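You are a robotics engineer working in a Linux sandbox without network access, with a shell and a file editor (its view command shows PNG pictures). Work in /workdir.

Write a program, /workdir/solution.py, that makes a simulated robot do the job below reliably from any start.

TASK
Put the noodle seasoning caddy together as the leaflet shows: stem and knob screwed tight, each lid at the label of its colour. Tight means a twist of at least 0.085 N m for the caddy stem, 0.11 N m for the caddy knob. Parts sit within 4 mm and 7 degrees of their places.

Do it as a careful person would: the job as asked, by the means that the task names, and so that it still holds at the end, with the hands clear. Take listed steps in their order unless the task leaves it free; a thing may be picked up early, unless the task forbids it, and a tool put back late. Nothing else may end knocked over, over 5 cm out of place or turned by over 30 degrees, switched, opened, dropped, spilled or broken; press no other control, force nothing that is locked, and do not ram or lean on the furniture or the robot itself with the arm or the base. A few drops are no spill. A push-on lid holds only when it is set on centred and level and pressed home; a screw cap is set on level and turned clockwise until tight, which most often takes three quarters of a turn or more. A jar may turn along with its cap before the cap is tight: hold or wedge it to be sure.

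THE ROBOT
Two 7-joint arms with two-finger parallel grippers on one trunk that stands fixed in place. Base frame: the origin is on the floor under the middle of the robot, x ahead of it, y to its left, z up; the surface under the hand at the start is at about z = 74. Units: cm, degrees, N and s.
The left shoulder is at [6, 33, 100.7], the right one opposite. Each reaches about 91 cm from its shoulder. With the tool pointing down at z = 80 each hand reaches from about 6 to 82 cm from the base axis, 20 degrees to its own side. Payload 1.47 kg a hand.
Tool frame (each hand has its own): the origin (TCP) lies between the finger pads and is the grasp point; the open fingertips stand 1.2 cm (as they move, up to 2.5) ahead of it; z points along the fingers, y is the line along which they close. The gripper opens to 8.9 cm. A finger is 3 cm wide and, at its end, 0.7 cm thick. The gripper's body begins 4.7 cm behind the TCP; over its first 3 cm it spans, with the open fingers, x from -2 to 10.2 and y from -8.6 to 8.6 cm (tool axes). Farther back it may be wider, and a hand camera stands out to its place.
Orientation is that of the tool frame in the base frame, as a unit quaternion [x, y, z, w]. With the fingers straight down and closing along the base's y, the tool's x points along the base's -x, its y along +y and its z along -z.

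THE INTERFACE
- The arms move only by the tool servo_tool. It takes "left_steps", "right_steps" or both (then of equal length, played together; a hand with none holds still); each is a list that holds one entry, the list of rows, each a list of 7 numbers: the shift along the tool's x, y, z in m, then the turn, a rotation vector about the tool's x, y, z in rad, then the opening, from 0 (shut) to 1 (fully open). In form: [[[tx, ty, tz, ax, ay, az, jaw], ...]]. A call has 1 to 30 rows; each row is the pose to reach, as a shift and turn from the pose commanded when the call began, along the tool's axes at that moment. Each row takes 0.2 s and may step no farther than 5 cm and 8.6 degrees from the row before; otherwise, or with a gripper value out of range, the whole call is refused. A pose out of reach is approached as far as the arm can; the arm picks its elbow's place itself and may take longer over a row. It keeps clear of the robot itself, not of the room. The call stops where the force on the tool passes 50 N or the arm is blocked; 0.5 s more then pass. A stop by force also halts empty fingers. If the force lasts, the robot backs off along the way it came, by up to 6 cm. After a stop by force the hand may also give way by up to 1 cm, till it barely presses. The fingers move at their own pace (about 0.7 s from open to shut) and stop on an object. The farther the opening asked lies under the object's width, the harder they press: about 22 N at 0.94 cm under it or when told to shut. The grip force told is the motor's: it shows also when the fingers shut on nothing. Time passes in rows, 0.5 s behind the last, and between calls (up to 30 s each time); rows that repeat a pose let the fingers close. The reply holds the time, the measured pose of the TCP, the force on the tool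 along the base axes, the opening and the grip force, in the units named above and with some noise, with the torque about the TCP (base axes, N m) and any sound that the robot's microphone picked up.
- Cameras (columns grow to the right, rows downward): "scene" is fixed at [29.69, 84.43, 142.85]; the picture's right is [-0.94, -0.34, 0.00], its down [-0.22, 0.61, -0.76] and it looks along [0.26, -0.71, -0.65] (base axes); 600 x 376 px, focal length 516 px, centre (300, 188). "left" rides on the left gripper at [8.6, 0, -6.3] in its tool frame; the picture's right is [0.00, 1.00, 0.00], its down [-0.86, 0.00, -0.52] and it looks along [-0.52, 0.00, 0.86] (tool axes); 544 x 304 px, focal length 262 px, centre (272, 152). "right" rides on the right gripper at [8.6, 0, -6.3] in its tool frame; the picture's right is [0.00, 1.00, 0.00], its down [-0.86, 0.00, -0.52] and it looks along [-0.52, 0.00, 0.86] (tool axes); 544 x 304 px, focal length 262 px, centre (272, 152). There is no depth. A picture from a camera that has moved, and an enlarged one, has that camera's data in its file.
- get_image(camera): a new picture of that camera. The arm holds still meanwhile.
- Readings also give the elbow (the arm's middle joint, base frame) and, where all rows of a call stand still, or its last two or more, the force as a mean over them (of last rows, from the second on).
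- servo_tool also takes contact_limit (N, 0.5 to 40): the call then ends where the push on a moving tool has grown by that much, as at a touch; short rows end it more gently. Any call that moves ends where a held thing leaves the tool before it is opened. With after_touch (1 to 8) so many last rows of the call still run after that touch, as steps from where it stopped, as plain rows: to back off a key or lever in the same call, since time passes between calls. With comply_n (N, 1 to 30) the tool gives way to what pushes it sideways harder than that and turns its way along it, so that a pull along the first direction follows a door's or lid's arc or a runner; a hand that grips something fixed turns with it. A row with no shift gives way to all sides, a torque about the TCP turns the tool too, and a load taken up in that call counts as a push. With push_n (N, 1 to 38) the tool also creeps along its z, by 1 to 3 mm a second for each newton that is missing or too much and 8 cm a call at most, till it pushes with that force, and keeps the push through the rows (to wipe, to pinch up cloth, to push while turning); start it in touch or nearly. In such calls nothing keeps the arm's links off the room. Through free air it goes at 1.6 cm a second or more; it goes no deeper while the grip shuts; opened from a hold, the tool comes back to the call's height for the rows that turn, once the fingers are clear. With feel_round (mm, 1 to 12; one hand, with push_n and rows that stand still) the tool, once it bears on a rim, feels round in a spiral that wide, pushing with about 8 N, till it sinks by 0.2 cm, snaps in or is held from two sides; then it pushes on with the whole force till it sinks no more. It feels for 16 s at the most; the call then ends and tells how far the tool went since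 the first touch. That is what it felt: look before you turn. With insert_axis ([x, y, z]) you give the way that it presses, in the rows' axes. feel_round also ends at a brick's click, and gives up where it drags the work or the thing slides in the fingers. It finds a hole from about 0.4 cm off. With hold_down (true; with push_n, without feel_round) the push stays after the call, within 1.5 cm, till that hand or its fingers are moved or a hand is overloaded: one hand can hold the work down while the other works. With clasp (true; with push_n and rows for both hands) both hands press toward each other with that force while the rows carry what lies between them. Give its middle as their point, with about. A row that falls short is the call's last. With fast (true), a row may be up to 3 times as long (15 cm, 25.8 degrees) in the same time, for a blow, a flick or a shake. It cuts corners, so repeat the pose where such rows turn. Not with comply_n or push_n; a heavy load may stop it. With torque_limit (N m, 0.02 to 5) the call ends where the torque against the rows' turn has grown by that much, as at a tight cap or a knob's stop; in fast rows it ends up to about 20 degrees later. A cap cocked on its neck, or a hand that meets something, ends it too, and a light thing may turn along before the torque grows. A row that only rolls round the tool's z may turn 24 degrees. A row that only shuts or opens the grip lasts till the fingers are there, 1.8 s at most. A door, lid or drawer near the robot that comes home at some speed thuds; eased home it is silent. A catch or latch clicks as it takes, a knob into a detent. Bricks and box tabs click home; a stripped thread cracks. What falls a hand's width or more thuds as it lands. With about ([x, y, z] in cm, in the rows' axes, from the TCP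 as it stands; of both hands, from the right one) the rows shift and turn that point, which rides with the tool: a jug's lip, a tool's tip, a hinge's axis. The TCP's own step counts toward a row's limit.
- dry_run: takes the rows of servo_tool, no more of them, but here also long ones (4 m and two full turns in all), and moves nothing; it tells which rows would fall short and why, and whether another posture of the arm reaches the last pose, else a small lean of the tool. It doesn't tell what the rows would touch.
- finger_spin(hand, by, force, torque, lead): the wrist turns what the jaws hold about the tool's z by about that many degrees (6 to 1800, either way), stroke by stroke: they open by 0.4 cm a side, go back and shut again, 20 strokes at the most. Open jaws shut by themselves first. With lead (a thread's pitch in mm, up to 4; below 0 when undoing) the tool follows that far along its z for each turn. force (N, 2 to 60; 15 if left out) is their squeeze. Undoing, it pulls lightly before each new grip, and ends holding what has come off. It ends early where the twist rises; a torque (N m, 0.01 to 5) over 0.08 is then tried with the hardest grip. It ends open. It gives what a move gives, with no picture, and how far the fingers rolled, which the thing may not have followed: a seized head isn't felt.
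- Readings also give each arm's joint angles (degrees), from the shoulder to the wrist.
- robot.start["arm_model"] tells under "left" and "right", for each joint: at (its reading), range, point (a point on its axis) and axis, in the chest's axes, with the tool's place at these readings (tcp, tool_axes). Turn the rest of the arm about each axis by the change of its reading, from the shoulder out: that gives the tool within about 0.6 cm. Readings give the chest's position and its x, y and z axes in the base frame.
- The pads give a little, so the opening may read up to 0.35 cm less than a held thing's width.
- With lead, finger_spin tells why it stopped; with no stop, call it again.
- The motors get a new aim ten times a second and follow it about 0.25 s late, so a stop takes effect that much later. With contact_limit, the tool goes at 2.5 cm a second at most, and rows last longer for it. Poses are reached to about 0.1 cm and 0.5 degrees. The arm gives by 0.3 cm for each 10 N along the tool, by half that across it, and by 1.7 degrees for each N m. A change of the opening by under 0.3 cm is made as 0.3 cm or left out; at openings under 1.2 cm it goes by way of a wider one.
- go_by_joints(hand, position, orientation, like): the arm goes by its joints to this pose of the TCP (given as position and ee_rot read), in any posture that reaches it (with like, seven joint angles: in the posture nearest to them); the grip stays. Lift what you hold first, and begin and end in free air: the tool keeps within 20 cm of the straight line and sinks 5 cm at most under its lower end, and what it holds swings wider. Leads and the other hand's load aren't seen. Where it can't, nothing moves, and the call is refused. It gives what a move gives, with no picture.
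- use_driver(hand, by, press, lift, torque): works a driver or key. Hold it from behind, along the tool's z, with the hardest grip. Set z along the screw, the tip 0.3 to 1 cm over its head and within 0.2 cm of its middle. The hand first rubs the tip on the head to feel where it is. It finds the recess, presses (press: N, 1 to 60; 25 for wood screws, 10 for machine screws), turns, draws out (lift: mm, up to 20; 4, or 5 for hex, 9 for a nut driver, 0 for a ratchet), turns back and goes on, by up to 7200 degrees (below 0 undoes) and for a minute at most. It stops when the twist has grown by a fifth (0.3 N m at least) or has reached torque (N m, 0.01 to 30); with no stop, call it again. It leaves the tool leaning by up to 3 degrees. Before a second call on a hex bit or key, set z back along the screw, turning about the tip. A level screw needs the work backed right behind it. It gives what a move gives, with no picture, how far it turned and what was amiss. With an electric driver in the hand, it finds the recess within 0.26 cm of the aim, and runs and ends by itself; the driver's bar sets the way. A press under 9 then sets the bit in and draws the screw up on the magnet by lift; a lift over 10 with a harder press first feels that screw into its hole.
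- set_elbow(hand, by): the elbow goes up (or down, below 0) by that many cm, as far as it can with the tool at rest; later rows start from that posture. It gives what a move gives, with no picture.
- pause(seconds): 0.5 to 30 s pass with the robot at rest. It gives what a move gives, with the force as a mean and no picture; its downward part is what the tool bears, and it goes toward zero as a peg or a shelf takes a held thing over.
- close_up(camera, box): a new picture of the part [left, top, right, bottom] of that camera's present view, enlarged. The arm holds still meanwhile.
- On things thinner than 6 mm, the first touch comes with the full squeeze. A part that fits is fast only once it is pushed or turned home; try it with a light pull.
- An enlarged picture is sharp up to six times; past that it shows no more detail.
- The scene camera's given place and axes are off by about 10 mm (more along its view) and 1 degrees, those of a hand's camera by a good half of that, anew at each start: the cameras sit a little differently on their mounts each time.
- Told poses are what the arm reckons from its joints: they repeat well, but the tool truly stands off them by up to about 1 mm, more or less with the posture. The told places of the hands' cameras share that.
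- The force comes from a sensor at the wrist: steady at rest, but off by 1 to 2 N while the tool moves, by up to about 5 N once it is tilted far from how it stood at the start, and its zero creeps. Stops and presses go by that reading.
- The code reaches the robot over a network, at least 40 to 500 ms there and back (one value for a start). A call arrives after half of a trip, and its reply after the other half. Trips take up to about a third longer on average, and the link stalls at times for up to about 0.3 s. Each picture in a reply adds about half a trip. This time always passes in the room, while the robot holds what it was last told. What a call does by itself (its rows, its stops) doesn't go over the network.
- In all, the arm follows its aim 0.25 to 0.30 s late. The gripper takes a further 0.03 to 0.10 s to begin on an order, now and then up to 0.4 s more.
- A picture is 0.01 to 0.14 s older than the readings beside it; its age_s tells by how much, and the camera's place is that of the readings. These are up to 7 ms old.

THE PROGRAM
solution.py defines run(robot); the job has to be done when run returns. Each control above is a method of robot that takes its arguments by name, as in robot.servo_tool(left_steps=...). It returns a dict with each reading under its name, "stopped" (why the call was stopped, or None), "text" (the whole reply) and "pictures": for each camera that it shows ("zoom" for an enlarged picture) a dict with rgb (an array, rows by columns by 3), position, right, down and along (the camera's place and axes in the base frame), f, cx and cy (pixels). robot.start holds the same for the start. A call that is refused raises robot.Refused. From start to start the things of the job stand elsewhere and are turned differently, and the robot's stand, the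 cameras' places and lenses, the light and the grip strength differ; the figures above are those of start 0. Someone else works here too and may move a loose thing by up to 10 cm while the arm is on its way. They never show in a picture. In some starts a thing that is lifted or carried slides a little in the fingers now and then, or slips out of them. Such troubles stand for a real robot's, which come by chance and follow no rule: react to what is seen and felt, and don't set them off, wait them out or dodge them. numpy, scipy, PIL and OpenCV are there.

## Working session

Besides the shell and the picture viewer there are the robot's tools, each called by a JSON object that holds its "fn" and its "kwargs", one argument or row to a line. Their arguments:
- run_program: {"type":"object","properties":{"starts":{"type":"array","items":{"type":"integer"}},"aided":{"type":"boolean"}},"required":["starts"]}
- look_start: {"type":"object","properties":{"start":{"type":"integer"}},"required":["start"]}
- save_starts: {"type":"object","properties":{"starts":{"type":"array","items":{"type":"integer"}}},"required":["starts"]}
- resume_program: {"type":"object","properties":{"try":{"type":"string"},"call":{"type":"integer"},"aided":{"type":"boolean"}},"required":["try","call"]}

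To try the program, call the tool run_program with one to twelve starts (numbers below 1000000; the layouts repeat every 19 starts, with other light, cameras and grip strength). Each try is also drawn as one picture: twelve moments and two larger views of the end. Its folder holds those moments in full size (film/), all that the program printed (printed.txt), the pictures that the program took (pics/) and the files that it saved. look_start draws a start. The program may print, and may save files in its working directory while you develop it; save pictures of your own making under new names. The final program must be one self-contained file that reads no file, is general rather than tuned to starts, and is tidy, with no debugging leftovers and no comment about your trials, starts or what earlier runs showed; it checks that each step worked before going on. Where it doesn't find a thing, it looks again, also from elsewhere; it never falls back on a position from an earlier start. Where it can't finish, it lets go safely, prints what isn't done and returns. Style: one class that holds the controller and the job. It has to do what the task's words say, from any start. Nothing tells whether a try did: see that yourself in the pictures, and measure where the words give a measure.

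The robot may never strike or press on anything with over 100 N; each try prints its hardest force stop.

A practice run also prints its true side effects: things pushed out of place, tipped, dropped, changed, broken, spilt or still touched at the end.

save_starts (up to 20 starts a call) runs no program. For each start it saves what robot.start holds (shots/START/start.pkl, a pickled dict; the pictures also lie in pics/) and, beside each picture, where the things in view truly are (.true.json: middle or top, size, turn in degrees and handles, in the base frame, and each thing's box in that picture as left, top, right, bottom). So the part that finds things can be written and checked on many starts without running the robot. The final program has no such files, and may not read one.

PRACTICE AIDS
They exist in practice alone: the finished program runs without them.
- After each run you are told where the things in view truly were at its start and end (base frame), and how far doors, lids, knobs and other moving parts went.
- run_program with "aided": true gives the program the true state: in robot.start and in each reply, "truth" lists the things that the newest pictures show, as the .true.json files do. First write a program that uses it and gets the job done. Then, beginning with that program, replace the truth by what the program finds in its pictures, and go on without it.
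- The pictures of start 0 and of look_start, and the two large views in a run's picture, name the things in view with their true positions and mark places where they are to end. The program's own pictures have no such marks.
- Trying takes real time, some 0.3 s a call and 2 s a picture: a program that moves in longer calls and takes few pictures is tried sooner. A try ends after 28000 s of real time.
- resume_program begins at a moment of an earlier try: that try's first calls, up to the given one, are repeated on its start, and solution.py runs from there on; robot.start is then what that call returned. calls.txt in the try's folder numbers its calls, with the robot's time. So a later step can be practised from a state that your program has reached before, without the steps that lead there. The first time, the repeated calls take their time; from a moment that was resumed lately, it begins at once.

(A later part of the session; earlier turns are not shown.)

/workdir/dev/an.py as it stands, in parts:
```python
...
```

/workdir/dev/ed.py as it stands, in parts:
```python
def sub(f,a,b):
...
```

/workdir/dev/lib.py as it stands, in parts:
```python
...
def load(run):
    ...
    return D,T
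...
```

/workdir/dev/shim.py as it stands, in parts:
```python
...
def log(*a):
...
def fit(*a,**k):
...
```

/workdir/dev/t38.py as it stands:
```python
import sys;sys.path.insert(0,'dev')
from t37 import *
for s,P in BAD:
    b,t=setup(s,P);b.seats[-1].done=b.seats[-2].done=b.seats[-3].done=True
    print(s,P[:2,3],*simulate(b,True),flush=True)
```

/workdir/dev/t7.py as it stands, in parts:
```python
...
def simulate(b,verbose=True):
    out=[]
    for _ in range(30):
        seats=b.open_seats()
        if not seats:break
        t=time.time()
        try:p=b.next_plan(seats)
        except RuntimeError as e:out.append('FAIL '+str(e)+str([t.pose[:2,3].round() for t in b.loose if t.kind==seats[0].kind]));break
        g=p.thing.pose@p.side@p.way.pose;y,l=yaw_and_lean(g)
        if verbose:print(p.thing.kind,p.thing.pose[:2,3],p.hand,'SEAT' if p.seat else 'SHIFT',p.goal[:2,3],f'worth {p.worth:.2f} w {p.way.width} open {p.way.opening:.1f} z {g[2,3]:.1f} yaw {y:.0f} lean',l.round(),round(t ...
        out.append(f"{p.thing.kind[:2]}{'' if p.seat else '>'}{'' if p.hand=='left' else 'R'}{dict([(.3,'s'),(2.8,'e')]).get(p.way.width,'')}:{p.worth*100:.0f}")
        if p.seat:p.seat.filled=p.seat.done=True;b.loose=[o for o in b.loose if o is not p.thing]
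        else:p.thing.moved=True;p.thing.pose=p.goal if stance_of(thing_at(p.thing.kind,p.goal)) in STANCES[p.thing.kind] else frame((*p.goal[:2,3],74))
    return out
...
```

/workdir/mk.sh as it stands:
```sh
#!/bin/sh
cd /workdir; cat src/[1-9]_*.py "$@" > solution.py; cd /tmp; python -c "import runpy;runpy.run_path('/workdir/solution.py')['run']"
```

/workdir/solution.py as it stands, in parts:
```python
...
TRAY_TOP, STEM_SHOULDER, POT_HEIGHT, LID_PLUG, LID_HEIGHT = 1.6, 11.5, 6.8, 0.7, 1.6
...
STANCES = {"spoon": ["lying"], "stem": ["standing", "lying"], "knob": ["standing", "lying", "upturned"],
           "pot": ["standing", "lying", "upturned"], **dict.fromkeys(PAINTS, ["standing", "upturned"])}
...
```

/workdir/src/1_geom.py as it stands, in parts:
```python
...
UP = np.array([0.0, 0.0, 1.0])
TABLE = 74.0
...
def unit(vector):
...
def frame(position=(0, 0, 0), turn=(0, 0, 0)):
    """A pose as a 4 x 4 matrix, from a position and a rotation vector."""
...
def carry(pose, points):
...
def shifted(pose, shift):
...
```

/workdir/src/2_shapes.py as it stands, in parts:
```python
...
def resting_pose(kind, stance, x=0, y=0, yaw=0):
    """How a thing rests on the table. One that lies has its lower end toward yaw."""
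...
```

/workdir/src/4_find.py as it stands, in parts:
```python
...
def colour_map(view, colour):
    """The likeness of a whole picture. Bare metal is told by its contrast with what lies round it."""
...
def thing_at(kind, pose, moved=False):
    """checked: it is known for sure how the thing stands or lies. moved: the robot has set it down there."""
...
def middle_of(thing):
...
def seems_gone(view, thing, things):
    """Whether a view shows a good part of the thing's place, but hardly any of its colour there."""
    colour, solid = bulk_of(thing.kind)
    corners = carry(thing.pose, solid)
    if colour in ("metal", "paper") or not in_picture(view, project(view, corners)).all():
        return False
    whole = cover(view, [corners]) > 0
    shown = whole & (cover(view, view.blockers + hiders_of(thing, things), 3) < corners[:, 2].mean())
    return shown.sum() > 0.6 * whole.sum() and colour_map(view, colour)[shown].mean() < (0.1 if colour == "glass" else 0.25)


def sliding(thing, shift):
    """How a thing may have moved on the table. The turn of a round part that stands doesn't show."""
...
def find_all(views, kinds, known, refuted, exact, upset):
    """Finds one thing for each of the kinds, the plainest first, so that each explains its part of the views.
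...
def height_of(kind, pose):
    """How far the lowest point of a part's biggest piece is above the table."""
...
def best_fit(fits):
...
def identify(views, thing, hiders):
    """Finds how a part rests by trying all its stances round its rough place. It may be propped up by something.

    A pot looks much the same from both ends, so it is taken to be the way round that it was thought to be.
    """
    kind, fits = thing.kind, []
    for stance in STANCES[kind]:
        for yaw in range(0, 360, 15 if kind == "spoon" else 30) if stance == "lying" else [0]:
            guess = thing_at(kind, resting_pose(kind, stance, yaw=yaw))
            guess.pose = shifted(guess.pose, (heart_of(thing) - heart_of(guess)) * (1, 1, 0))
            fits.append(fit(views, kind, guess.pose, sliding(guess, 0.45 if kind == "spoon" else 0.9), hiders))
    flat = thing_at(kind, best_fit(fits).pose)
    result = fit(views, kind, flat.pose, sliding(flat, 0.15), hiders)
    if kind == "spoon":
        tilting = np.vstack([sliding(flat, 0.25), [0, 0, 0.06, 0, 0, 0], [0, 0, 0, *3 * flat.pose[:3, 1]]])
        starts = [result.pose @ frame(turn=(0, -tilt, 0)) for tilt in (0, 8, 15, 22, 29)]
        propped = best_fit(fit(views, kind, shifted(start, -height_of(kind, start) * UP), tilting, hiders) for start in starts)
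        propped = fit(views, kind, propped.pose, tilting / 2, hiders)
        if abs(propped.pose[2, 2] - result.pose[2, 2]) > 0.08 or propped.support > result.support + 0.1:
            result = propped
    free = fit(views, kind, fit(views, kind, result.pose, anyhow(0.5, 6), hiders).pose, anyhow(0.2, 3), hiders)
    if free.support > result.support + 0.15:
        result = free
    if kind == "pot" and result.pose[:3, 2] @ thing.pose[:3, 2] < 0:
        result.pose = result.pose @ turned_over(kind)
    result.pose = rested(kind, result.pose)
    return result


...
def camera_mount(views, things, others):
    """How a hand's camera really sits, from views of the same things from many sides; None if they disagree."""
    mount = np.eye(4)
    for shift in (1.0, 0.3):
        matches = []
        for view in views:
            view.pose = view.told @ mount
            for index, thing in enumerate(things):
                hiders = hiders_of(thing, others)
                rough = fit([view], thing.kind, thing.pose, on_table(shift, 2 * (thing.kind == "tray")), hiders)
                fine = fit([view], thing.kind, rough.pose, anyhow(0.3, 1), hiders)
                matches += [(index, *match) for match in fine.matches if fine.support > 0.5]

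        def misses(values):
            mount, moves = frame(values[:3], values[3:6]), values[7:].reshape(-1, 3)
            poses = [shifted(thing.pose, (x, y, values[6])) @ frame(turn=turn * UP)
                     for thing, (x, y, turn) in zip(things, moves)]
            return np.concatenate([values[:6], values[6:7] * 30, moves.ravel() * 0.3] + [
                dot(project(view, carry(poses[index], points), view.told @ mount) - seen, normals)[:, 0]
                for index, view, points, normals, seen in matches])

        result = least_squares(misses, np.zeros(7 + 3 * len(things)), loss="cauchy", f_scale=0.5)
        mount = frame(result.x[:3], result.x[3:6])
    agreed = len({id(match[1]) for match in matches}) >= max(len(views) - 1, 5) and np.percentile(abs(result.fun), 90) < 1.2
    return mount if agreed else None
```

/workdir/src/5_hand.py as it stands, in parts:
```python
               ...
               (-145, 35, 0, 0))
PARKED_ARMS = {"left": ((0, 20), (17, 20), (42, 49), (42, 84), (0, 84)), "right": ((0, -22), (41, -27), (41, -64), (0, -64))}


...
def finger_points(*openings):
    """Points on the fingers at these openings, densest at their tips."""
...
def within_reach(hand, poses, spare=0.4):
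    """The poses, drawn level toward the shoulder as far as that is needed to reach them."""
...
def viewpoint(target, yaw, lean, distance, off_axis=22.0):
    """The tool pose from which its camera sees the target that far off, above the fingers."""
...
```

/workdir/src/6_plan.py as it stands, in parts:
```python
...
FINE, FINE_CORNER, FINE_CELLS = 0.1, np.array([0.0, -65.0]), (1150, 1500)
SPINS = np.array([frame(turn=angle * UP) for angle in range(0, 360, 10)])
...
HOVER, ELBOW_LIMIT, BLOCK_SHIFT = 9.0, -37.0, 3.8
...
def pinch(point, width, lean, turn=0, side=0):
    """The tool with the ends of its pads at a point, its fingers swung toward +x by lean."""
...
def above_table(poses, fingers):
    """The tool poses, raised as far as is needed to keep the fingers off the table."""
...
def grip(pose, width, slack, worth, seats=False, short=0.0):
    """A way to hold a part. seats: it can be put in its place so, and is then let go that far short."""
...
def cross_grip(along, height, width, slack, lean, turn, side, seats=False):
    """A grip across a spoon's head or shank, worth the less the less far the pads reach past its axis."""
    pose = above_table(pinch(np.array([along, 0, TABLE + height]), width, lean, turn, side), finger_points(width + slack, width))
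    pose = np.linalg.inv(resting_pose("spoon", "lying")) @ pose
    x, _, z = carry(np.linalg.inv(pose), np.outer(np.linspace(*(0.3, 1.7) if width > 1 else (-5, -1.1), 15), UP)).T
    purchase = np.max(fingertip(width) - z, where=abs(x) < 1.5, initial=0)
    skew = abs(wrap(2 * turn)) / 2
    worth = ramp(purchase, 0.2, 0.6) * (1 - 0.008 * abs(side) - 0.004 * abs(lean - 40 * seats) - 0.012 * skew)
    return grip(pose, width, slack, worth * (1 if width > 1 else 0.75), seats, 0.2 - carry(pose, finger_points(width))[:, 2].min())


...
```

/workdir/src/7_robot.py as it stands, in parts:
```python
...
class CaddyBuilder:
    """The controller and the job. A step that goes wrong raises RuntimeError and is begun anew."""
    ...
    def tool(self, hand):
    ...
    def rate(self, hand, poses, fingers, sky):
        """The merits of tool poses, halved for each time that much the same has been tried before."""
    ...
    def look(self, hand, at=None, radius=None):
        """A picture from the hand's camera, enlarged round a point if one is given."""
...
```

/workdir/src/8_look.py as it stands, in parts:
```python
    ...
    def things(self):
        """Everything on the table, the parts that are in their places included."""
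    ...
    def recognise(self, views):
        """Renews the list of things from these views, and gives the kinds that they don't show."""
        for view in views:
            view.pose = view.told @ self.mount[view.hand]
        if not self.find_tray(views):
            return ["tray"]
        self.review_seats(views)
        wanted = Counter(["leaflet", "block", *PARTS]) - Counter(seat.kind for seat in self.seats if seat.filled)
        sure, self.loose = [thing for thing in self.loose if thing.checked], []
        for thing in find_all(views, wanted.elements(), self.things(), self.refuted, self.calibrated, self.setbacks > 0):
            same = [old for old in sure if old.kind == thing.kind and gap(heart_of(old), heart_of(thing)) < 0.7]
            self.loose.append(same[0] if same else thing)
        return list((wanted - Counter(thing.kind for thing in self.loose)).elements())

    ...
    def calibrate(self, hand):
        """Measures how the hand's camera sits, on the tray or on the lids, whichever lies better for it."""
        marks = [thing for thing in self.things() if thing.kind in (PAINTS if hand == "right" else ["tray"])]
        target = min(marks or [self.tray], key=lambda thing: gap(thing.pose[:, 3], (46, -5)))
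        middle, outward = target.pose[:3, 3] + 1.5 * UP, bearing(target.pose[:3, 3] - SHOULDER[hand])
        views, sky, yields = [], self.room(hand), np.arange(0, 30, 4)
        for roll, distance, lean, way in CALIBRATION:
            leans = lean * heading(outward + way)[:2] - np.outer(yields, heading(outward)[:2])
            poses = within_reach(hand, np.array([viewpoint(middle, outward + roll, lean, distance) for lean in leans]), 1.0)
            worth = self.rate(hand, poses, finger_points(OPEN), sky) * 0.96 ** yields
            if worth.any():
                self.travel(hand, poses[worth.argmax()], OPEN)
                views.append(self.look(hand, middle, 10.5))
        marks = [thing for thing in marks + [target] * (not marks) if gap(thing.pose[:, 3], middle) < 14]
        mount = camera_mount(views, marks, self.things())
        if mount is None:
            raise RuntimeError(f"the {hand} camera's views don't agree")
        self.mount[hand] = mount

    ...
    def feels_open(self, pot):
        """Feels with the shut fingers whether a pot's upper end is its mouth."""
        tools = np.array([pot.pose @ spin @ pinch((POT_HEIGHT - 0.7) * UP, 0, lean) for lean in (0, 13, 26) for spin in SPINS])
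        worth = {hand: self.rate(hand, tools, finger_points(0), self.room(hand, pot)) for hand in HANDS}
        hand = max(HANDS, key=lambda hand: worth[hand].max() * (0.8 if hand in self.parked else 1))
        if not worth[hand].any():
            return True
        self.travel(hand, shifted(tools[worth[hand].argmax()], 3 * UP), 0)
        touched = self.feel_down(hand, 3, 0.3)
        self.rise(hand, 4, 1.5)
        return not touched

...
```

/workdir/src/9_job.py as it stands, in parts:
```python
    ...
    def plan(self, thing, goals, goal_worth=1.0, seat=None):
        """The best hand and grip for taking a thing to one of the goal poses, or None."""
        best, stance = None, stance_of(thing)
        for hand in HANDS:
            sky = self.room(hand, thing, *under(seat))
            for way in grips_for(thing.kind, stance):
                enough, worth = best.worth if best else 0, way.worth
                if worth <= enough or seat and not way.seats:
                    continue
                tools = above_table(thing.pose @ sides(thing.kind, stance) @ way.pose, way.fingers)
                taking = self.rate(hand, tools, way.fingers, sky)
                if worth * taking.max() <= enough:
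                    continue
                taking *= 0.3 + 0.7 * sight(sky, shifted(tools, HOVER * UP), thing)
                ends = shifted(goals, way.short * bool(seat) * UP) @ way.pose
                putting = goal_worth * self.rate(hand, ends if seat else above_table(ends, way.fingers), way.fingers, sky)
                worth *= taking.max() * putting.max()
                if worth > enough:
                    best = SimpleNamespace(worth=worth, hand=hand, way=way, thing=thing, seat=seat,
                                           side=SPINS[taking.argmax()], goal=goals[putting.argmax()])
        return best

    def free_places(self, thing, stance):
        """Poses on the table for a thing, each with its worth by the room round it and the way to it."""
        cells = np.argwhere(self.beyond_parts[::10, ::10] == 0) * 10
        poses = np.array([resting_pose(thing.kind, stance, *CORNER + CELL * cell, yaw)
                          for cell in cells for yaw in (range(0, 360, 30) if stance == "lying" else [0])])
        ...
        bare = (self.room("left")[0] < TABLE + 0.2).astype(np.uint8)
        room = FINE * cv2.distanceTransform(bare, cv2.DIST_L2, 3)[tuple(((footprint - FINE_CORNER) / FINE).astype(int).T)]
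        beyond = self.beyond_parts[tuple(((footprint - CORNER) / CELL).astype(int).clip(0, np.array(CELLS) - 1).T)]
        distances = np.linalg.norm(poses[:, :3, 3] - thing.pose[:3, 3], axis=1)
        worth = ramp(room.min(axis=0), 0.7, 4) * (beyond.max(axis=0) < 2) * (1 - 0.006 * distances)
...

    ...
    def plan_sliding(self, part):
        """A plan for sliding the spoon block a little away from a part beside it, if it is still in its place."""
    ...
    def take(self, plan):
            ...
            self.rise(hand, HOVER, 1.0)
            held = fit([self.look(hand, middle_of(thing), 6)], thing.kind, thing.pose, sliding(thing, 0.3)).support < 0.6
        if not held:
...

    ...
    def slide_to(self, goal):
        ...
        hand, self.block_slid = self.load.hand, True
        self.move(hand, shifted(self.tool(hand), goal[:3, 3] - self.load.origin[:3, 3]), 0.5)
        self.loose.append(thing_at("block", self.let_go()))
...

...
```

```bash
cd /workdir && cat > /tmp/e.py <<'EOF'
import sys,re;sys.path.insert(0,'/workdir/dev')
from ed import *
sub('dev/t7.py',"in STANCES[p.thing.kind] else frame((*p.goal[:2,3],74))","in STANCES.get(p.thing.kind,['standing']) else frame((*p.goal[:2,3],74));b.block_slid|=p.thing.kind=='block'")
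sub('src/9_job.py','shifted(self.tool(hand), goal[:3, 3] - self.load.origin[:3, 3]), 0.5)','shifted(self.tool(hand), BLOCK_SHIFT * unit(goal[:3, 3] - self.load.origin[:3, 3])), 0.5)')
sub('src/4_find.py','''    return shown.sum() > 0.6 * whole.sum() and colour_map(view, colour)[shown].mean() < (0.1 if colour == "glass" else 0.25)''',
'''    least = 0.1 if colour == "glass" else 0.25
    return shown.sum() > 0.6 * whole.sum() and colour_map(view, colour)[shown].mean() < least''')
sub('src/4_find.py','''        propped = best_fit(fit(views, kind, shifted(start, -height_of(kind, start) * UP), tilting, hiders) for start in starts)''',
'''        propped = best_fit(fit(views, kind, shifted(start, -height_of(kind, start) * UP), tilting, hiders)
                           for start in starts)''')
sub('src/4_find.py','''    agreed = len({id(match[1]) for match in matches}) >= max(len(views) - 1, 5) and np.percentile(abs(result.fun), 90) < 1.2
    return mount if agreed else None
''','''    enough = len({id(match[1]) for match in matches}) >= max(len(views) - 1, 5)
    return mount if enough and np.percentile(abs(result.fun), 90) < 1.2 else None
''')
sub('src/5_hand.py','''(0, 84)), "right": ((0, -22)''','''(0, 84)),
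               "right": ((0, -22)''')
sub('src/6_plan.py','''    pose = above_table(pinch(np.array([along, 0, TABLE + height]), width, lean, turn, side), finger_points(width + slack, width))
    pose = np.linalg.inv(resting_pose("spoon", "lying")) @ pose
''','''    pose = pinch(np.array([along, 0, TABLE + height]), width, lean, turn, side)
    pose = np.linalg.inv(resting_pose("spoon", "lying")) @ above_table(pose, finger_points(width + slack, width))
''')
sub('src/6_plan.py','''    return grip(pose, width, slack, worth * (1 if width > 1 else 0.75), seats, 0.2 - carry(pose, finger_points(width))[:, 2].min())''',
'''    short = 0.2 - carry(pose, finger_points(width))[:, 2].min()
    return grip(pose, width, slack, worth * (1 if width > 1 else 0.75), seats, short)''')
sub('src/8_look.py','''        for thing in find_all(views, wanted.elements(), self.things(), self.refuted, self.calibrated, self.setbacks > 0):''',
'''        found = find_all(views, wanted.elements(), self.things(), self.refuted, self.calibrated, self.setbacks > 0)
        for thing in found:''')
sub('src/8_look.py','''            poses = within_reach(hand, np.array([viewpoint(middle, outward + roll, lean, distance) for lean in leans]), 1.0)
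''','''            poses = np.array([viewpoint(middle, outward + roll, lean, distance) for lean in leans])
            poses = within_reach(hand, poses, 1.0)
''')
sub('src/8_look.py','''        tools = np.array([pot.pose @ spin @ pinch((POT_HEIGHT - 0.7) * UP, 0, lean) for lean in (0, 13, 26) for spin in SPINS])''',
'''        tools = np.vstack([pot.pose @ SPINS @ pinch((POT_HEIGHT - 0.7) * UP, 0, lean) for lean in (0, 13, 26)])''')
sub('src/9_job.py','''                putting = goal_worth * self.rate(hand, ends if seat else above_table(ends, way.fingers), way.fingers, sky)
''','''                ends = ends if seat else above_table(ends, way.fingers)
                putting = goal_worth * self.rate(hand, ends, way.fingers, sky)
''')
sub('src/9_job.py','''        room = FINE * cv2.distanceTransform(bare, cv2.DIST_L2, 3)[tuple(((footprint - FINE_CORNER) / FINE).astype(int).T)]
''','''        room = FINE * cv2.distanceTransform(bare, cv2.DIST_L2, 3)
        room = room[tuple(((footprint - FINE_CORNER) / FINE).astype(int).T)]
''')
sub('src/9_job.py','''            held = fit([self.look(hand, middle_of(thing), 6)], thing.kind, thing.pose, sliding(thing, 0.3)).support < 0.6''',
'''            view = self.look(hand, middle_of(thing), 6)
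            held = fit([view], thing.kind, thing.pose, sliding(thing, 0.3)).support < 0.6''')
EOF
python /tmp/e.py; timeout 550 python dev/t38.py; awk 'length>120{print FILENAME": "FNR": "$0}' src/*.py
```

```text
block [73.2 -7.9] right SHIFT [69.4  -7.77] worth 0.88 w 6.0 open 8.2 z 81.7 yaw 88 lean [ 0. 13.] 1.5
spoon [79.21 -7.89] right SHIFT [57.  0.] worth 0.48 w 2.8 open 4.6 z 77.8 yaw -4 lean [18.  0.] 1.1
spoon [57.  0.] left SEAT [52.6  30.75] worth 0.94 w 2.5 open 4.3 z 77.2 yaw 30 lean [28. 16.] 0.1
12 [79.21 -7.89] bl>R:88 sp>Re:48 sp:94
block [ 69.5 -10.5] right SHIFT [ 65.7 -10.5] worth 0.98 w 6.0 open 8.2 z 81.6 yaw 90 lean [0. 0.] 1.2
spoon [74.97 -3.64] right SHIFT [60.  3.] worth 0.41 w 2.8 open 4.6 z 77.9 yaw 36 lean [8. 6.] 1.2
spoon [60.  3.] left SEAT [55.86 29.  ] worth 0.93 w 2.5 open 4.3 z 77.2 yaw 30 lean [28. 16.] 0.1
0 [74.97 -3.64] bl>R:98 sp>Re:41 sp:93
block [69.5 -5.5] right SHIFT [65.7 -5.5] worth 0.98 w 6.0 open 8.2 z 81.6 yaw 90 lean [0. 0.] 1.2
spoon [76.65 -8.44] right SHIFT [54.  6.] worth 0.58 w 2.5 open 4.3 z 77.3 yaw -29 lean [10.  8.] 0.9
spoon [54.  6.] left SEAT [53.12 30.68] worth 0.89 w 2.5 open 4.3 z 77.5 yaw 28 lean [24. 22.] 0.0
1 [76.65 -8.44] bl>R:98 sp>R:58 sp:89
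block [69.5 -5.5] right SHIFT [65.7 -5.5] worth 0.98 w 6.0 open 8.2 z 81.6 yaw 90 lean [0. 0.] 1.1
spoon [76.94 -6.64] right SEAT [53.12 30.68] worth 0.42 w 2.5 open 3.4 z 77.5 yaw 58 lean [10. 31.] 0.0
1 [76.94 -6.64] bl>R:98 spR:42
block [ 72.5 -20.5] right SHIFT [ 68.7 -20.5] worth 0.98 w 6.0 open 8.2 z 81.6 yaw 90 lean [0. 0.] 1.2
spoon [ 77.67 -14.82] right SHIFT [60. -9.] worth 0.45 w 2.8 open 4.6 z 77.9 yaw -20 lean [ 8. -4.] 1.1
spoon [60. -9.] left SEAT [52.8  12.55] worth 0.96 w 2.5 open 4.3 z 77.2 yaw 30 lean [35. 20.] 0.0
6 [ 77.67 -14.82] bl>R:98 sp>Re:45 sp:96
block [73.2 -7.9] right SHIFT [69.4  -7.77] worth 0.88 w 6.0 open 8.2 z 81.7 yaw 88 lean [ 0. 13.] 1.0
spoon [ 84.09 -11.23] right SHIFT [57.  0.] worth 0.51 w 2.5 open 4.3 z 77.4 yaw -27 lean [ 34. -10.] 0.8
spoon [57.  0.] left SEAT [52.6  30.75] worth 0.91 w 2.5 open 4.3 z 77.5 yaw -87 lean [ -7. -40.] 0.0
12 [ 84.09 -11.23] bl>R:88 sp>R:51 sp:91
17 [74.65 -0.34]
```

```bash
cd /workdir && cat > dev/e10.py <<'EOF'

_mf=CaddyBuilder.make_fast;SEEN=set()
def _mf2(self,hand,seat):
    if seat.kind not in SEEN:
        SEEN.add(seat.kind);raise RuntimeError('injected '+seat.kind)
    return _mf(self,hand,seat)
CaddyBuilder.make_fast=_mf2
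_np=CaddyBuilder.next_plan
def _np2(self,seats):
    if seats[0].kind=='spoon' and not self.block_slid and sum(s.kind=='spoon' and s.done for s in self.seats)==3:
        b=[t for t in self.loose if t.kind=='block'][0]
        p=self.plan_sliding(thing_at('spoon',resting_pose('spoon','lying',b.pose[0,3]+7,b.pose[1,3],90)))
        log('PRINT slide plan',p and p.worth)
        if p:return p
    return _np(self,seats)
CaddyBuilder.next_plan=_np2
EOF
./mk.sh dev/shim.py dev/e10.py dev/full.py
```

```text
(no output)
```

{"fn": "run_program", "kwargs": {
  "starts": [38,50,44],
  "aided": true
}}

```text
start 38: the program ran to its end; ended at 2195 s after 1102 calls; force stops 0; side effects: none; picture: runs/024_start38/film.png
truly, at the start (base frame, cm): caddy tray middle [52.8, 23.7, 75.5], turned -165.0 degrees; seasoning pot middle [63.7, 40.8, 77.4], turned -61.0 degrees; red pot lid middle [57.6, -9.1, 74.8], turned 119.0 degrees; stopper spoon middle [72.8, 13.1, 74.9], turned 19.0 degrees; seasoning pot middle [72.5, 50.1, 77.4], turned -77.0 degrees; yellow pot lid middle [45.2, 4.9, 74.8], turned 140.0 degrees; stopper spoon middle [44.3, -2.2, 74.9], turned -6.0 degrees; seasoning pot middle [42.4, 40.8, 77.4], turned 139.0 degrees; blue pot lid middle [46.4, -18.7, 74.8], turned 74.0 degrees; stopper spoon middle [72.2, 19.7, 74.9], turned -90.0 degrees; seasoning pot middle [54.7, 43.1, 77.4], turned 101.0 degrees; green pot lid middle [55.5, 5.8, 74.8], turned 83.0 degrees; stopper spoon middle [76.9, -7.8, 74.9], turned -6.0 degrees; caddy stem middle [68.3, 7.4, 80.3], turned -99.0 degrees; caddy knob middle [71.6, 33.6, 75.7], turned -127.0 degrees; spoon block middle [69.5, -10.5, 77.9], turned -90.0 degrees
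truly, at the end (base frame, cm): caddy tray middle [53.0, 24.0, 75.5], turned -167.0 degrees; seasoning pot middle [49.7, 18.9, 79.0], turned 161.0 degrees; red pot lid middle [56.2, 29.1, 82.5], turned -142.0 degrees; stopper spoon middle [72.8, 13.1, 74.9], turned 19.0 degrees; seasoning pot middle [47.9, 27.2, 79.0], turned 84.0 degrees; yellow pot lid middle [48.0, 27.2, 82.5], turned 30.0 degrees; stopper spoon middle [58.0, 20.8, 80.8], turned 62.0 degrees; seasoning pot middle [56.3, 29.1, 79.0], turned 179.0 degrees; blue pot lid middle [58.1, 20.9, 82.5], turned 103.0 degrees; stopper spoon middle [52.4, 18.5, 83.4], turned -126.0 degrees; seasoning pot middle [58.2, 20.9, 79.0], turned 80.0 degrees; green pot lid middle [49.7, 18.8, 82.5], turned -7.0 degrees; stopper spoon middle [76.9, -7.8, 74.9], turned -6.0 degrees; caddy stem middle [53.0, 24.0, 81.9], turned 11.0 degrees; caddy knob middle [53.0, 24.0, 88.9], turned -43.0 degrees
Setback: injected stem
Setback: injected knob
Setback: the spoon has left the fingers
Setback: injected spoon
Setback: the blue lid isn't where it was
Setback: the spoon has left the fingers
Setback: injected blue
Setback: the blue lid isn't home
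Setback: the blue lid isn't home
Setback: the blue lid isn't home
Setback: the blue lid isn't home
Setback: the blue lid isn't home
Setback: the blue lid isn't home
Setback: the blue lid isn't home
Setback: the blue lid isn't home
Setback: the blue lid isn't home
Not done: blue lid, red lid, spoon, spoon, spoon, spoon

start 50: the program ran to its end; ended at 1697 s after 713 calls; force stops 0; side effects: none; picture: runs/024_start50/film.png
truly, at the start (base frame, cm): caddy tray middle [56.7, 26.2, 75.5], turned -93.0 degrees; seasoning pot middle [57.1, 42.4, 77.4], turned 75.0 degrees; red pot lid middle [59.9, 0.1, 74.8], turned 100.0 degrees; stopper spoon middle [63.9, 6.5, 75.2], turned -175.0 degrees; seasoning pot middle [71.1, 50.7, 77.4], turned -35.0 degrees; yellow pot lid middle [44.4, 7.9, 74.8], turned -99.0 degrees; stopper spoon middle [67.5, -12.9, 74.9], turned -165.0 degrees; seasoning pot middle [41.1, 25.3, 77.4], turned 160.0 degrees; blue pot lid middle [46.3, -3.7, 74.8], turned 177.0 degrees; stopper spoon middle [54.4, -9.4, 74.9], turned 144.0 degrees; seasoning pot middle [56.4, 56.0, 77.4], turned 84.0 degrees; green pot lid middle [55.5, 10.6, 74.8], turned -152.0 degrees; stopper spoon middle [72.6, 6.3, 75.2], turned -95.0 degrees; caddy stem middle [74.8, 10.2, 80.3], turned -116.0 degrees; caddy knob middle [73.9, 31.6, 75.7], turned 65.0 degrees; spoon block middle [73.2, -7.9, 77.9], turned -92.0 degrees
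truly, at the end (base frame, cm): caddy tray middle [56.2, 26.3, 75.5], turned -96.0 degrees; seasoning pot middle [60.1, 21.6, 79.0], turned 39.0 degrees; red pot lid middle [52.5, 31.0, 82.5], turned 34.0 degrees; stopper spoon middle [61.1, 30.1, 80.8], turned -156.0 degrees; seasoning pot middle [52.5, 31.1, 79.0], turned -11.0 degrees; yellow pot lid middle [51.6, 22.6, 82.5], turned 176.0 degrees; stopper spoon middle [52.5, 31.0, 80.8], turned -29.0 degrees; seasoning pot middle [51.5, 22.6, 79.0], turned 24.0 degrees; blue pot lid middle [61.1, 30.1, 82.5], turned -118.0 degrees; stopper spoon middle [60.1, 21.7, 80.8], turned -154.0 degrees; seasoning pot middle [61.0, 30.1, 79.0], turned 98.0 degrees; green pot lid middle [60.1, 21.6, 82.5], turned -179.0 degrees; stopper spoon middle [51.6, 22.5, 80.8], turned 135.0 degrees; caddy stem middle [56.2, 26.3, 81.9], turned 6.0 degrees; caddy knob middle [56.2, 26.3, 88.9], turned 153.0 degrees
Setback: injected stem
Setback: injected knob
Setback: injected spoon
The caddy is put together.

start 44: the program ran to its end; ended at 1795 s after 814 calls; force stops 0; side effects: none; picture: runs/024_start44/film.png
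truly, at the start (base frame, cm): caddy tray middle [57.2, 8.3, 75.5], turned -89.0 degrees; seasoning pot middle [62.3, 29.4, 77.4], turned 156.0 degrees; red pot lid middle [58.9, -21.4, 74.8], turned -99.0 degrees; stopper spoon middle [73.0, 10.8, 74.9], turned -16.0 degrees; seasoning pot middle [58.5, 48.5, 77.4], turned 54.0 degrees; yellow pot lid middle [42.1, -5.4, 74.8], turned 76.0 degrees; stopper spoon middle [77.9, -24.4, 74.9], turned 131.0 degrees; seasoning pot middle [71.2, 27.0, 77.4], turned 0.0 degrees; blue pot lid middle [44.3, -17.0, 74.8], turned 44.0 degrees; stopper spoon middle [68.6, -32.9, 74.9], turned 64.0 degrees; seasoning pot middle [45.5, 24.1, 77.4], turned -22.0 degrees; green pot lid middle [60.6, -7.8, 74.8], turned -113.0 degrees; stopper spoon middle [65.3, -13.8, 74.9], turned -2.0 degrees; caddy stem middle [69.6, -4.3, 80.3], turned -93.0 degrees; caddy knob middle [71.9, 37.0, 75.7], turned -140.0 degrees; spoon block middle [69.5, -20.5, 77.9], turned -90.0 degrees
truly, at the end (base frame, cm): caddy tray middle [56.8, 7.6, 75.5], turned -94.0 degrees; seasoning pot middle [52.3, 3.6, 79.0], turned 2.0 degrees; red pot lid middle [53.0, 12.2, 82.5], turned 18.0 degrees; stopper spoon middle [60.8, 3.2, 80.8], turned -169.0 degrees; seasoning pot middle [61.5, 11.5, 79.0], turned 69.0 degrees; yellow pot lid middle [52.3, 3.6, 82.5], turned 12.0 degrees; stopper spoon middle [61.5, 11.5, 80.8], turned -27.0 degrees; seasoning pot middle [52.9, 12.3, 79.0], turned 100.0 degrees; blue pot lid middle [61.5, 11.5, 82.5], turned 39.0 degrees; stopper spoon middle [52.3, 3.6, 80.8], turned 170.0 degrees; seasoning pot middle [60.8, 3.0, 79.0], turned -35.0 degrees; green pot lid middle [60.8, 3.1, 82.5], turned 102.0 degrees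; stopper spoon middle [53.0, 12.3, 80.8], turned -7.0 degrees; caddy stem middle [56.8, 7.6, 81.9], turned 33.0 degrees; caddy knob middle [56.8, 7.6, 88.9], turned -87.0 degrees
Setback: injected stem
Setback: injected knob
Setback: the fingers missed the blue lid
Setback: injected spoon
Setback: the right hand has no free way
Setback: the right hand has no free way
The caddy is put together.
```

```bash
cd /workdir && grep -n "" runs/024_start38/log.txt | sed -n '/PLAN spoon/,$p' | cut -c1-230 | head -90; echo; python dev/an.py 024_start50 024_start44
```

```text
118:[1006] PLAN spoon lyin [44.04 -4.74] right SEAT [57.73 20.12] worth 0.79 w 2.5 open 4.3 z 77.5 yaw 79 lean [-1. 41.] call 430
119:[1019]   refit spoon [91] True 0.89 [44.03 -4.81 75.24] err [ 0.09 -0.21 -0.  ]
120:[1027]   shut 2.5 [44.02 -7.02 77.49] [-0.2, -0.5, 0.3]
121:[1031] DROP spoon after 4.3s from [44.03 -4.81 75.24] at [44.04 -4.84 89.43] open 0.0 stopped in row 18 (right hand): the held thing left the tool; the commanded pose is now the measured one []
122:[1031] PRINT Setback: the spoon has left the fingers
123:[1059]   tray [92, 99] True 0.64 (array([53.06, 23.91]), np.float64(12.4), array([ 0.06, -0.09,  0.  ]))
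124:[1059]   seats DDDDDDDDDD----
125:[1059] recognise [92, 99] missing [] tray(53,24) leaflet(81,28) block(70,-11) spoon(77,-10) spoon(70,20) spoon(74,11) spoon(44,-22)
126:[1074]   inspect spoon 101 lying [ 44.18 -21.56  75.25] axis [0.06 1.   0.03] 0.64 err [-0.26 -0.   -0.03]
127:[1074] PLAN spoon lyin [ 44.18 -21.56] left SEAT [58.21 20.61] worth 0.87 w 2.5 open 4.3 z 77.2 yaw -91 lean [-10. -46.] call 471
128:[1087]   refit spoon [103] True 0.92 [ 44.27 -21.47  75.25] err [-0.14  0.08 -0.03]
129:[1095]   shut 2.43 [ 44.78 -19.19  77.4 ] [-0.9, 2.0, -0.3]
130:[1104]   load 104 0.82 d [0.2  0.04 0.19] tilt 2.3 w 2.43 err [-0.24 -0.33 -0.23]
131:[1106]   load 105 0.88 d [-0.05  0.02 -0.03] tilt 0.6 w 2.43 err [-0.35 -0.36 -0.21]
132:[1106]   refit blue [106] True 0.81 [57.68 20.09 81.7 ] err [-0.42 -0.61  0.  ]
133:[1116]   down False [57.69 20.2  84.12] [-0.7, -0.4, -0.5]
134:[1118] PRINT Setback: injected spoon
135:[1148]   tray [107, 114] True 0.61 (array([53.05, 23.88]), np.float64(12.4), array([ 0.05, -0.12,  0.  ]))
136:[1148]   seats DDDDDDDDDD----
137:[1148] recognise [107, 114] missing [] tray(53,24) leaflet(81,28) block(70,-11) spoon(77,-10) spoon(70,20) spoon(74,11) spoon(75,-10)
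138:[1161]   inspect spoon 116 lying [ 76.16 -10.51  75.3 ] axis [-0.16 -0.98  0.1 ] 0.72 err [-0.34 -0.31  0.16]
139:[1161] PLAN spoon lyin [69.78 19.52] right SEAT [58.21 20.59] worth 0.45 w 2.5 open 4.3 z 77.5 yaw -3 lean [32.  7.] call 520
140:[1181]   refit spoon [118] True 0.89 [69.77 19.53 75.24] err [-0.   -0.18 -0.  ]
141:[1181] PLAN spoon lyin [69.77 19.53] left SHIFT [72. 33.] worth 0.86 w 2.5 open 4.3 z 76.9 yaw -2 lean [-0.  5.] call 530
142:[1199]   refit spoon [120] True 0.77 [69.68 19.22 75.24] err [-0.1  -0.62 -0.  ]
143:[1207]   shut 2.53 [67.66 19.23 76.91] [-0.8, 0.0, -0.8]
144:[1214]   load 121 0.93 d [0.03 0.16 0.23] tilt 6.3 w 2.53 err [-0.41 -0.27 -0.49]
145:[1219]   down True [72.05 33.02 75.02] [-0.9, 0.5, -0.4]
146:[1232]   inspect spoon 123 lying [72.08 33.02 75.25] axis [-0.49  0.87  0.  ] 0.66 err [-0.21 -0.31  0.04]
147:[1232] PLAN spoon lyin [72.08 33.02] left SEAT [58.21 20.59] worth 0.92 w 2.5 open 4.3 z 77.0 yaw -61 lean [ 20. -35.] call 558
148:[1241]   refit spoon [125] True 0.77 [72.17 33.23 75.25] err [-0.11 -0.1   0.04]
149:[1249]   shut 2.43 [71.22 35.01 77.15] [-0.3, 1.4, -0.6]
150:[1258]   load 126 0.87 d [0.11 0.14 0.11] tilt 2.4 w 2.43 err [-0.27 -0.26 -0.25]
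151:[1260]   load 127 0.84 d [-0.04 -0.03 -0.02] tilt 0.8 w 2.43 err [-0.28 -0.31 -0.23]
152:[1260]   refit blue [128] True 0.44 [57.79 20.1  81.7 ] err [-0.51 -0.7   0.  ]
153:[1264]   down True [57.74 20.14 90.82] [-0.8, -0.8, -0.6]
154:[1268]   load 129 0.91 d [-1.25 -0.06 -0.33] tilt 5.1 w 2.5 err [-0.38 -0.07 -0.25]
155:[1270]   load 130 0.86 d [-0.05 -0.03 -0.03] tilt 3.6 w 2.5 err [-0.3  -0.1  -0.13]
156:[1272]   load 131 0.81 d [-0.02  0.01 -0.01] tilt 0.2 w 2.5 err [-0.34 -0.13 -0.1 ]
157:[1274]   load 132 0.82 d [-0.04  0.02 -0.03] tilt 1.4 w 2.43 err [-0.28 -0.21 -0.07]
158:[1274]   refit blue [133] False 0.27 [57.79 20.1  81.7 ] err [-0.41 -0.7   0.  ]
159:[1274] PRINT Setback: the blue lid isn't where it was
160:[1285]   load 134 0.88 d [-0.09 -0.03 -0.08] tilt 3.7 w 2.43 err [-0.38 -0.05 -0.34]
161:[1291]   down True [72.2  33.2  74.68] [-0.4, 1.2, -0.3]
162:[1324]   tray [135, 142] True 0.63 (array([53.05, 23.87]), np.float64(12.4), array([ 0.05, -0.13,  0.  ]))
163:[1324]   seats DDDDDDDDDD----
164:[1324] recognise [135, 142] missing [] tray(53,24) leaflet(81,28) block(70,-11) spoon(77,-10) spoon(74,11) spoon(72,33) spoon(76,-9)
165:[1336]   inspect spoon 144 lying [72.31 33.07 75.25] axis [-0.48  0.88  0.01] 0.70 err [-0.2  -0.28  0.03]
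166:[1352]   inspect spoon 146 lying [ 76.2  -10.12  75.24] axis [-0.18 -0.97  0.14] 0.71 err [-0.27  0.07 -0.  ]
167:[1352] PLAN spoon lyin [72.31 33.07] left SEAT [58.21 20.57] worth 0.82 w 2.5 open 4.3 z 77.0 yaw -58 lean [ 23. -53.] call 631
168:[1361]   refit spoon [148] True 0.87 [72.53 33.35 75.25] err [0.04 0.02 0.03]
169:[1369]   shut 2.43 [71.33 36.03 77.23] [-0.5, 1.6, -0.1]
170:[1379]   load 149 0.81 d [0.06 0.17 0.1 ] tilt 1.5 w 2.43 err [-0.15 -0.28 -0.16]
171:[1380]   load 150 0.64 d [0.07 0.01 0.41] tilt 5.0 w 2.43 err [-0.37 -0.12 -0.51]
172:[1380]   refit blue [151] True 0.69 [58.07 20.14 81.7 ] err [-0.13 -0.66  0.  ]
173:[1385]   down True [57.97 20.14 90.58] [-1.2, 0.3, -0.2]
174:[1389]   load 152 0.55 d [-2.72 -0.06  1.13] tilt 10.5 w 2.43 err [-2.36  0.44 -1.36]
175:[1396]   load 153 0.75 d [ 1.28  0.08 -1.54] tilt 8.6 w 2.43 err [-0.64  0.56 -0.45]
176:[1398]   load 154 0.77 d [ 0.05  0.   -0.02] tilt 2.6 w 2.43 err [-0.49  0.36 -0.61]
177:[1400]   load 155 0.77 d [-0.03 -0.01  0.07] tilt 3.2 w 2.43 err [-0.63  0.64 -0.55]
178:[1400]   refit blue [156] True 0.46 [57.95 19.95 81.7 ] err [-0.25 -0.85  0.  ]
179:[1405]   down True [58.   19.76 89.69] [-1.0, -0.6, -1.1]
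180:[1412]   load 157 0.30 d [ 0.02 -0.11  0.  ] tilt 1.2 w 2.43 err [-0.6  -0.16 -2.5 ]
181:[1414]   load 158 0.46 d [ 1.09  0.02 -2.62] tilt 15.0 w 2.43 err [ 0.93 -0.13 -0.63]
182:[1414]   refit blue [159] True 0.53 [58.35 20.42 81.7 ] err [ 0.25 -0.48  0.  ]
183:[1418] DROP spoon after 48.9s from [72.53 33.35 75.25] at [57.89 20.52 89.32] open 0.0 stopped in row 1 (left hand): the held thing left the tool; the commanded pose is now the measured one []
184:[1418] PRINT Setback: the spoon has left the fingers
185:[1447]   tray [160, 167] True 0.61 (array([53.06, 23.91]), np.float64(12.4), array([ 0.06, -0.09,  0.  ]))
186:[1447]   seats DDDDDDDDD-f---
187:[1447] recognise [160, 167] missing ['red'] tray(53,24) leaflet(81,28) block(70,-11) spoon(77,-10) spoon(74,11) spoon(75,-10)
188:[1463]   ELBOW go_by_joints [ -4.1 -41.2 127.5] model [ -4.04 -41.48 128.23] tool [ 36.93  -7.01 110.02] 40 [22. 18.] bend 51 [ 39.3 -36.1   0.7 137.7   0.2  50.3   0. ]
189:[1477]   tray [160, 167, 174] True 0.57 (array([53.07, 23.83]), np.float64(12.6), array([ 0.07, -0.17,  0.  ]))
190:[1477]   seats DDDDDDDD------
191:[1477] recognise [160, 167, 174] missing ['red', 'blue'] tray(53,24) leaflet(81,27) block(70,-11) spoon(77,-10) spoon(74,11) spoon(76,-10) spoon(75,-10)
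192:[1489]   ELBOW go_by_joints [ -5.62 -40.31 127.08] model [ -5.42 -40.63 128.26] tool [ 39.05 -11.01 109.95] 34 [23. 15.] bend 52 [ 32.6 -37.5   0.9 138.5   0.6  51.2  -0.4]
193:[1491]   ELBOW servo_tool [ -5.62 -40.31 127.08] model [ -5.47 -40.67 128.24] tool [ 39.02 -10.99 109.97] 34 [23. 15.] bend 51 [ 32.6 -37.6   0.9 138.5   0.7  51.1  -0.4]
194:[1513]   tray [160, 167, 174, 181] True 0.58 (array([53.06, 23.84]), np.float64(12.7), array([ 0.06, -0.16,  0.  ]))
195:[1513]   seats DDDDDDDDf-----
196:[1513] recognise [160, 167, 174, 181] missing ['red'] tray(53,24) leaflet(81,27) block(70,-11) spoon(74,11) spoon(77,-10) spoon(75,-10) spoon(75,-21)
197:[1513] PRINT return_to blue
198:[1529] PRINT Setback: injected blue
199:[1559]   tray [184, 191] True 0.63 (array([53.06, 23.92]), np.float64(12.3), array([ 0.06, -0.08,  0.  ]))
200:[1559]   seats DDDDDDDDfff---
201:[1559] recognise [184, 191] missing [] tray(53,24) leaflet(81,28) block(70,-11) spoon(77,-10) spoon(74,11) spoon(75,-10)
202:[1559] PRINT return_to blue
203:[1594]   wiggle None [58.25 20.67 87.55] [-2.1, 0.3, 7.2]
204:[1594] PRINT Setback: the blue lid isn't home
205:[1623]   tray [192, 199] True 0.63 (array([53.07, 23.91]), np.float64(12.3), array([ 0.07, -0.09,  0.  ]))
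206:[1623]   seats DDDDDDDDff----
207:[1623] recognise [192, 199] missing [] tray(53,24) leaflet(81,28) block(70,-11) spoon(77,-10) spoon(74,11) spoon(76,-9) spoon(65,-20)

== 024_start44
  [243] PRINT Setback: injected stem
  [271] PRINT return_to stem
  [440] PRINT Setback: injected knob
  [472] PRINT return_to knob
  [686] load 58 0.53 d [-0.37 0.05 0.37] tilt 0.0 w 5.37 err [-0.24 0.3 -0.16]
  [898] PRINT Setback: the fingers missed the blue lid
  [1196] PRINT Setback: injected spoon
  [1225] PRINT return_to spoon
  [1288] load 115 1.00 d [ 0.35 0.18 -0.04] tilt 7.7 w 2.49 err [ 0.02 -0.17 0.43]
  [1402] PRINT Setback: the right hand has no free way
  [1402] PRINT Setback: the right hand has no free way
  [1592] PRINT slide plan None
  [1592] PLAN spoon lyin [ 65.23 -16.4 ] left SHIFT [63. 30.] worth 0.18 w 2.8 open 4.6 z 77.3 yaw -178 lean [25. -1.] call 712
  [1642] PRINT slide plan 0.9802998934168329
  [1795] PRINT The caddy is put together.
  twists 0.15 0.29 homes -0.07 -0.16 -0.16 -0.17 wiggles 2
== 024_start50
  [320] PRINT Setback: injected stem
  [355] PRINT return_to stem
  [536] PRINT Setback: injected knob
  [573] PRINT return_to knob
  [1216] PRINT Setback: injected spoon
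  [1250] PRINT return_to spoon
  [1307] load 109 0.41 d [-0.45 -0.01 1.24] tilt 1.8 w 2.45 err [ 0.03 0.78 -1.06]
  [1480] PRINT slide plan None
  [1532] PRINT slide plan 0.8718502731406499
  [1697] PRINT The caddy is put together.
  twists 0.13 0.19 homes -0.02 -0.14 -0.17 -0.15 wiggles 0
```

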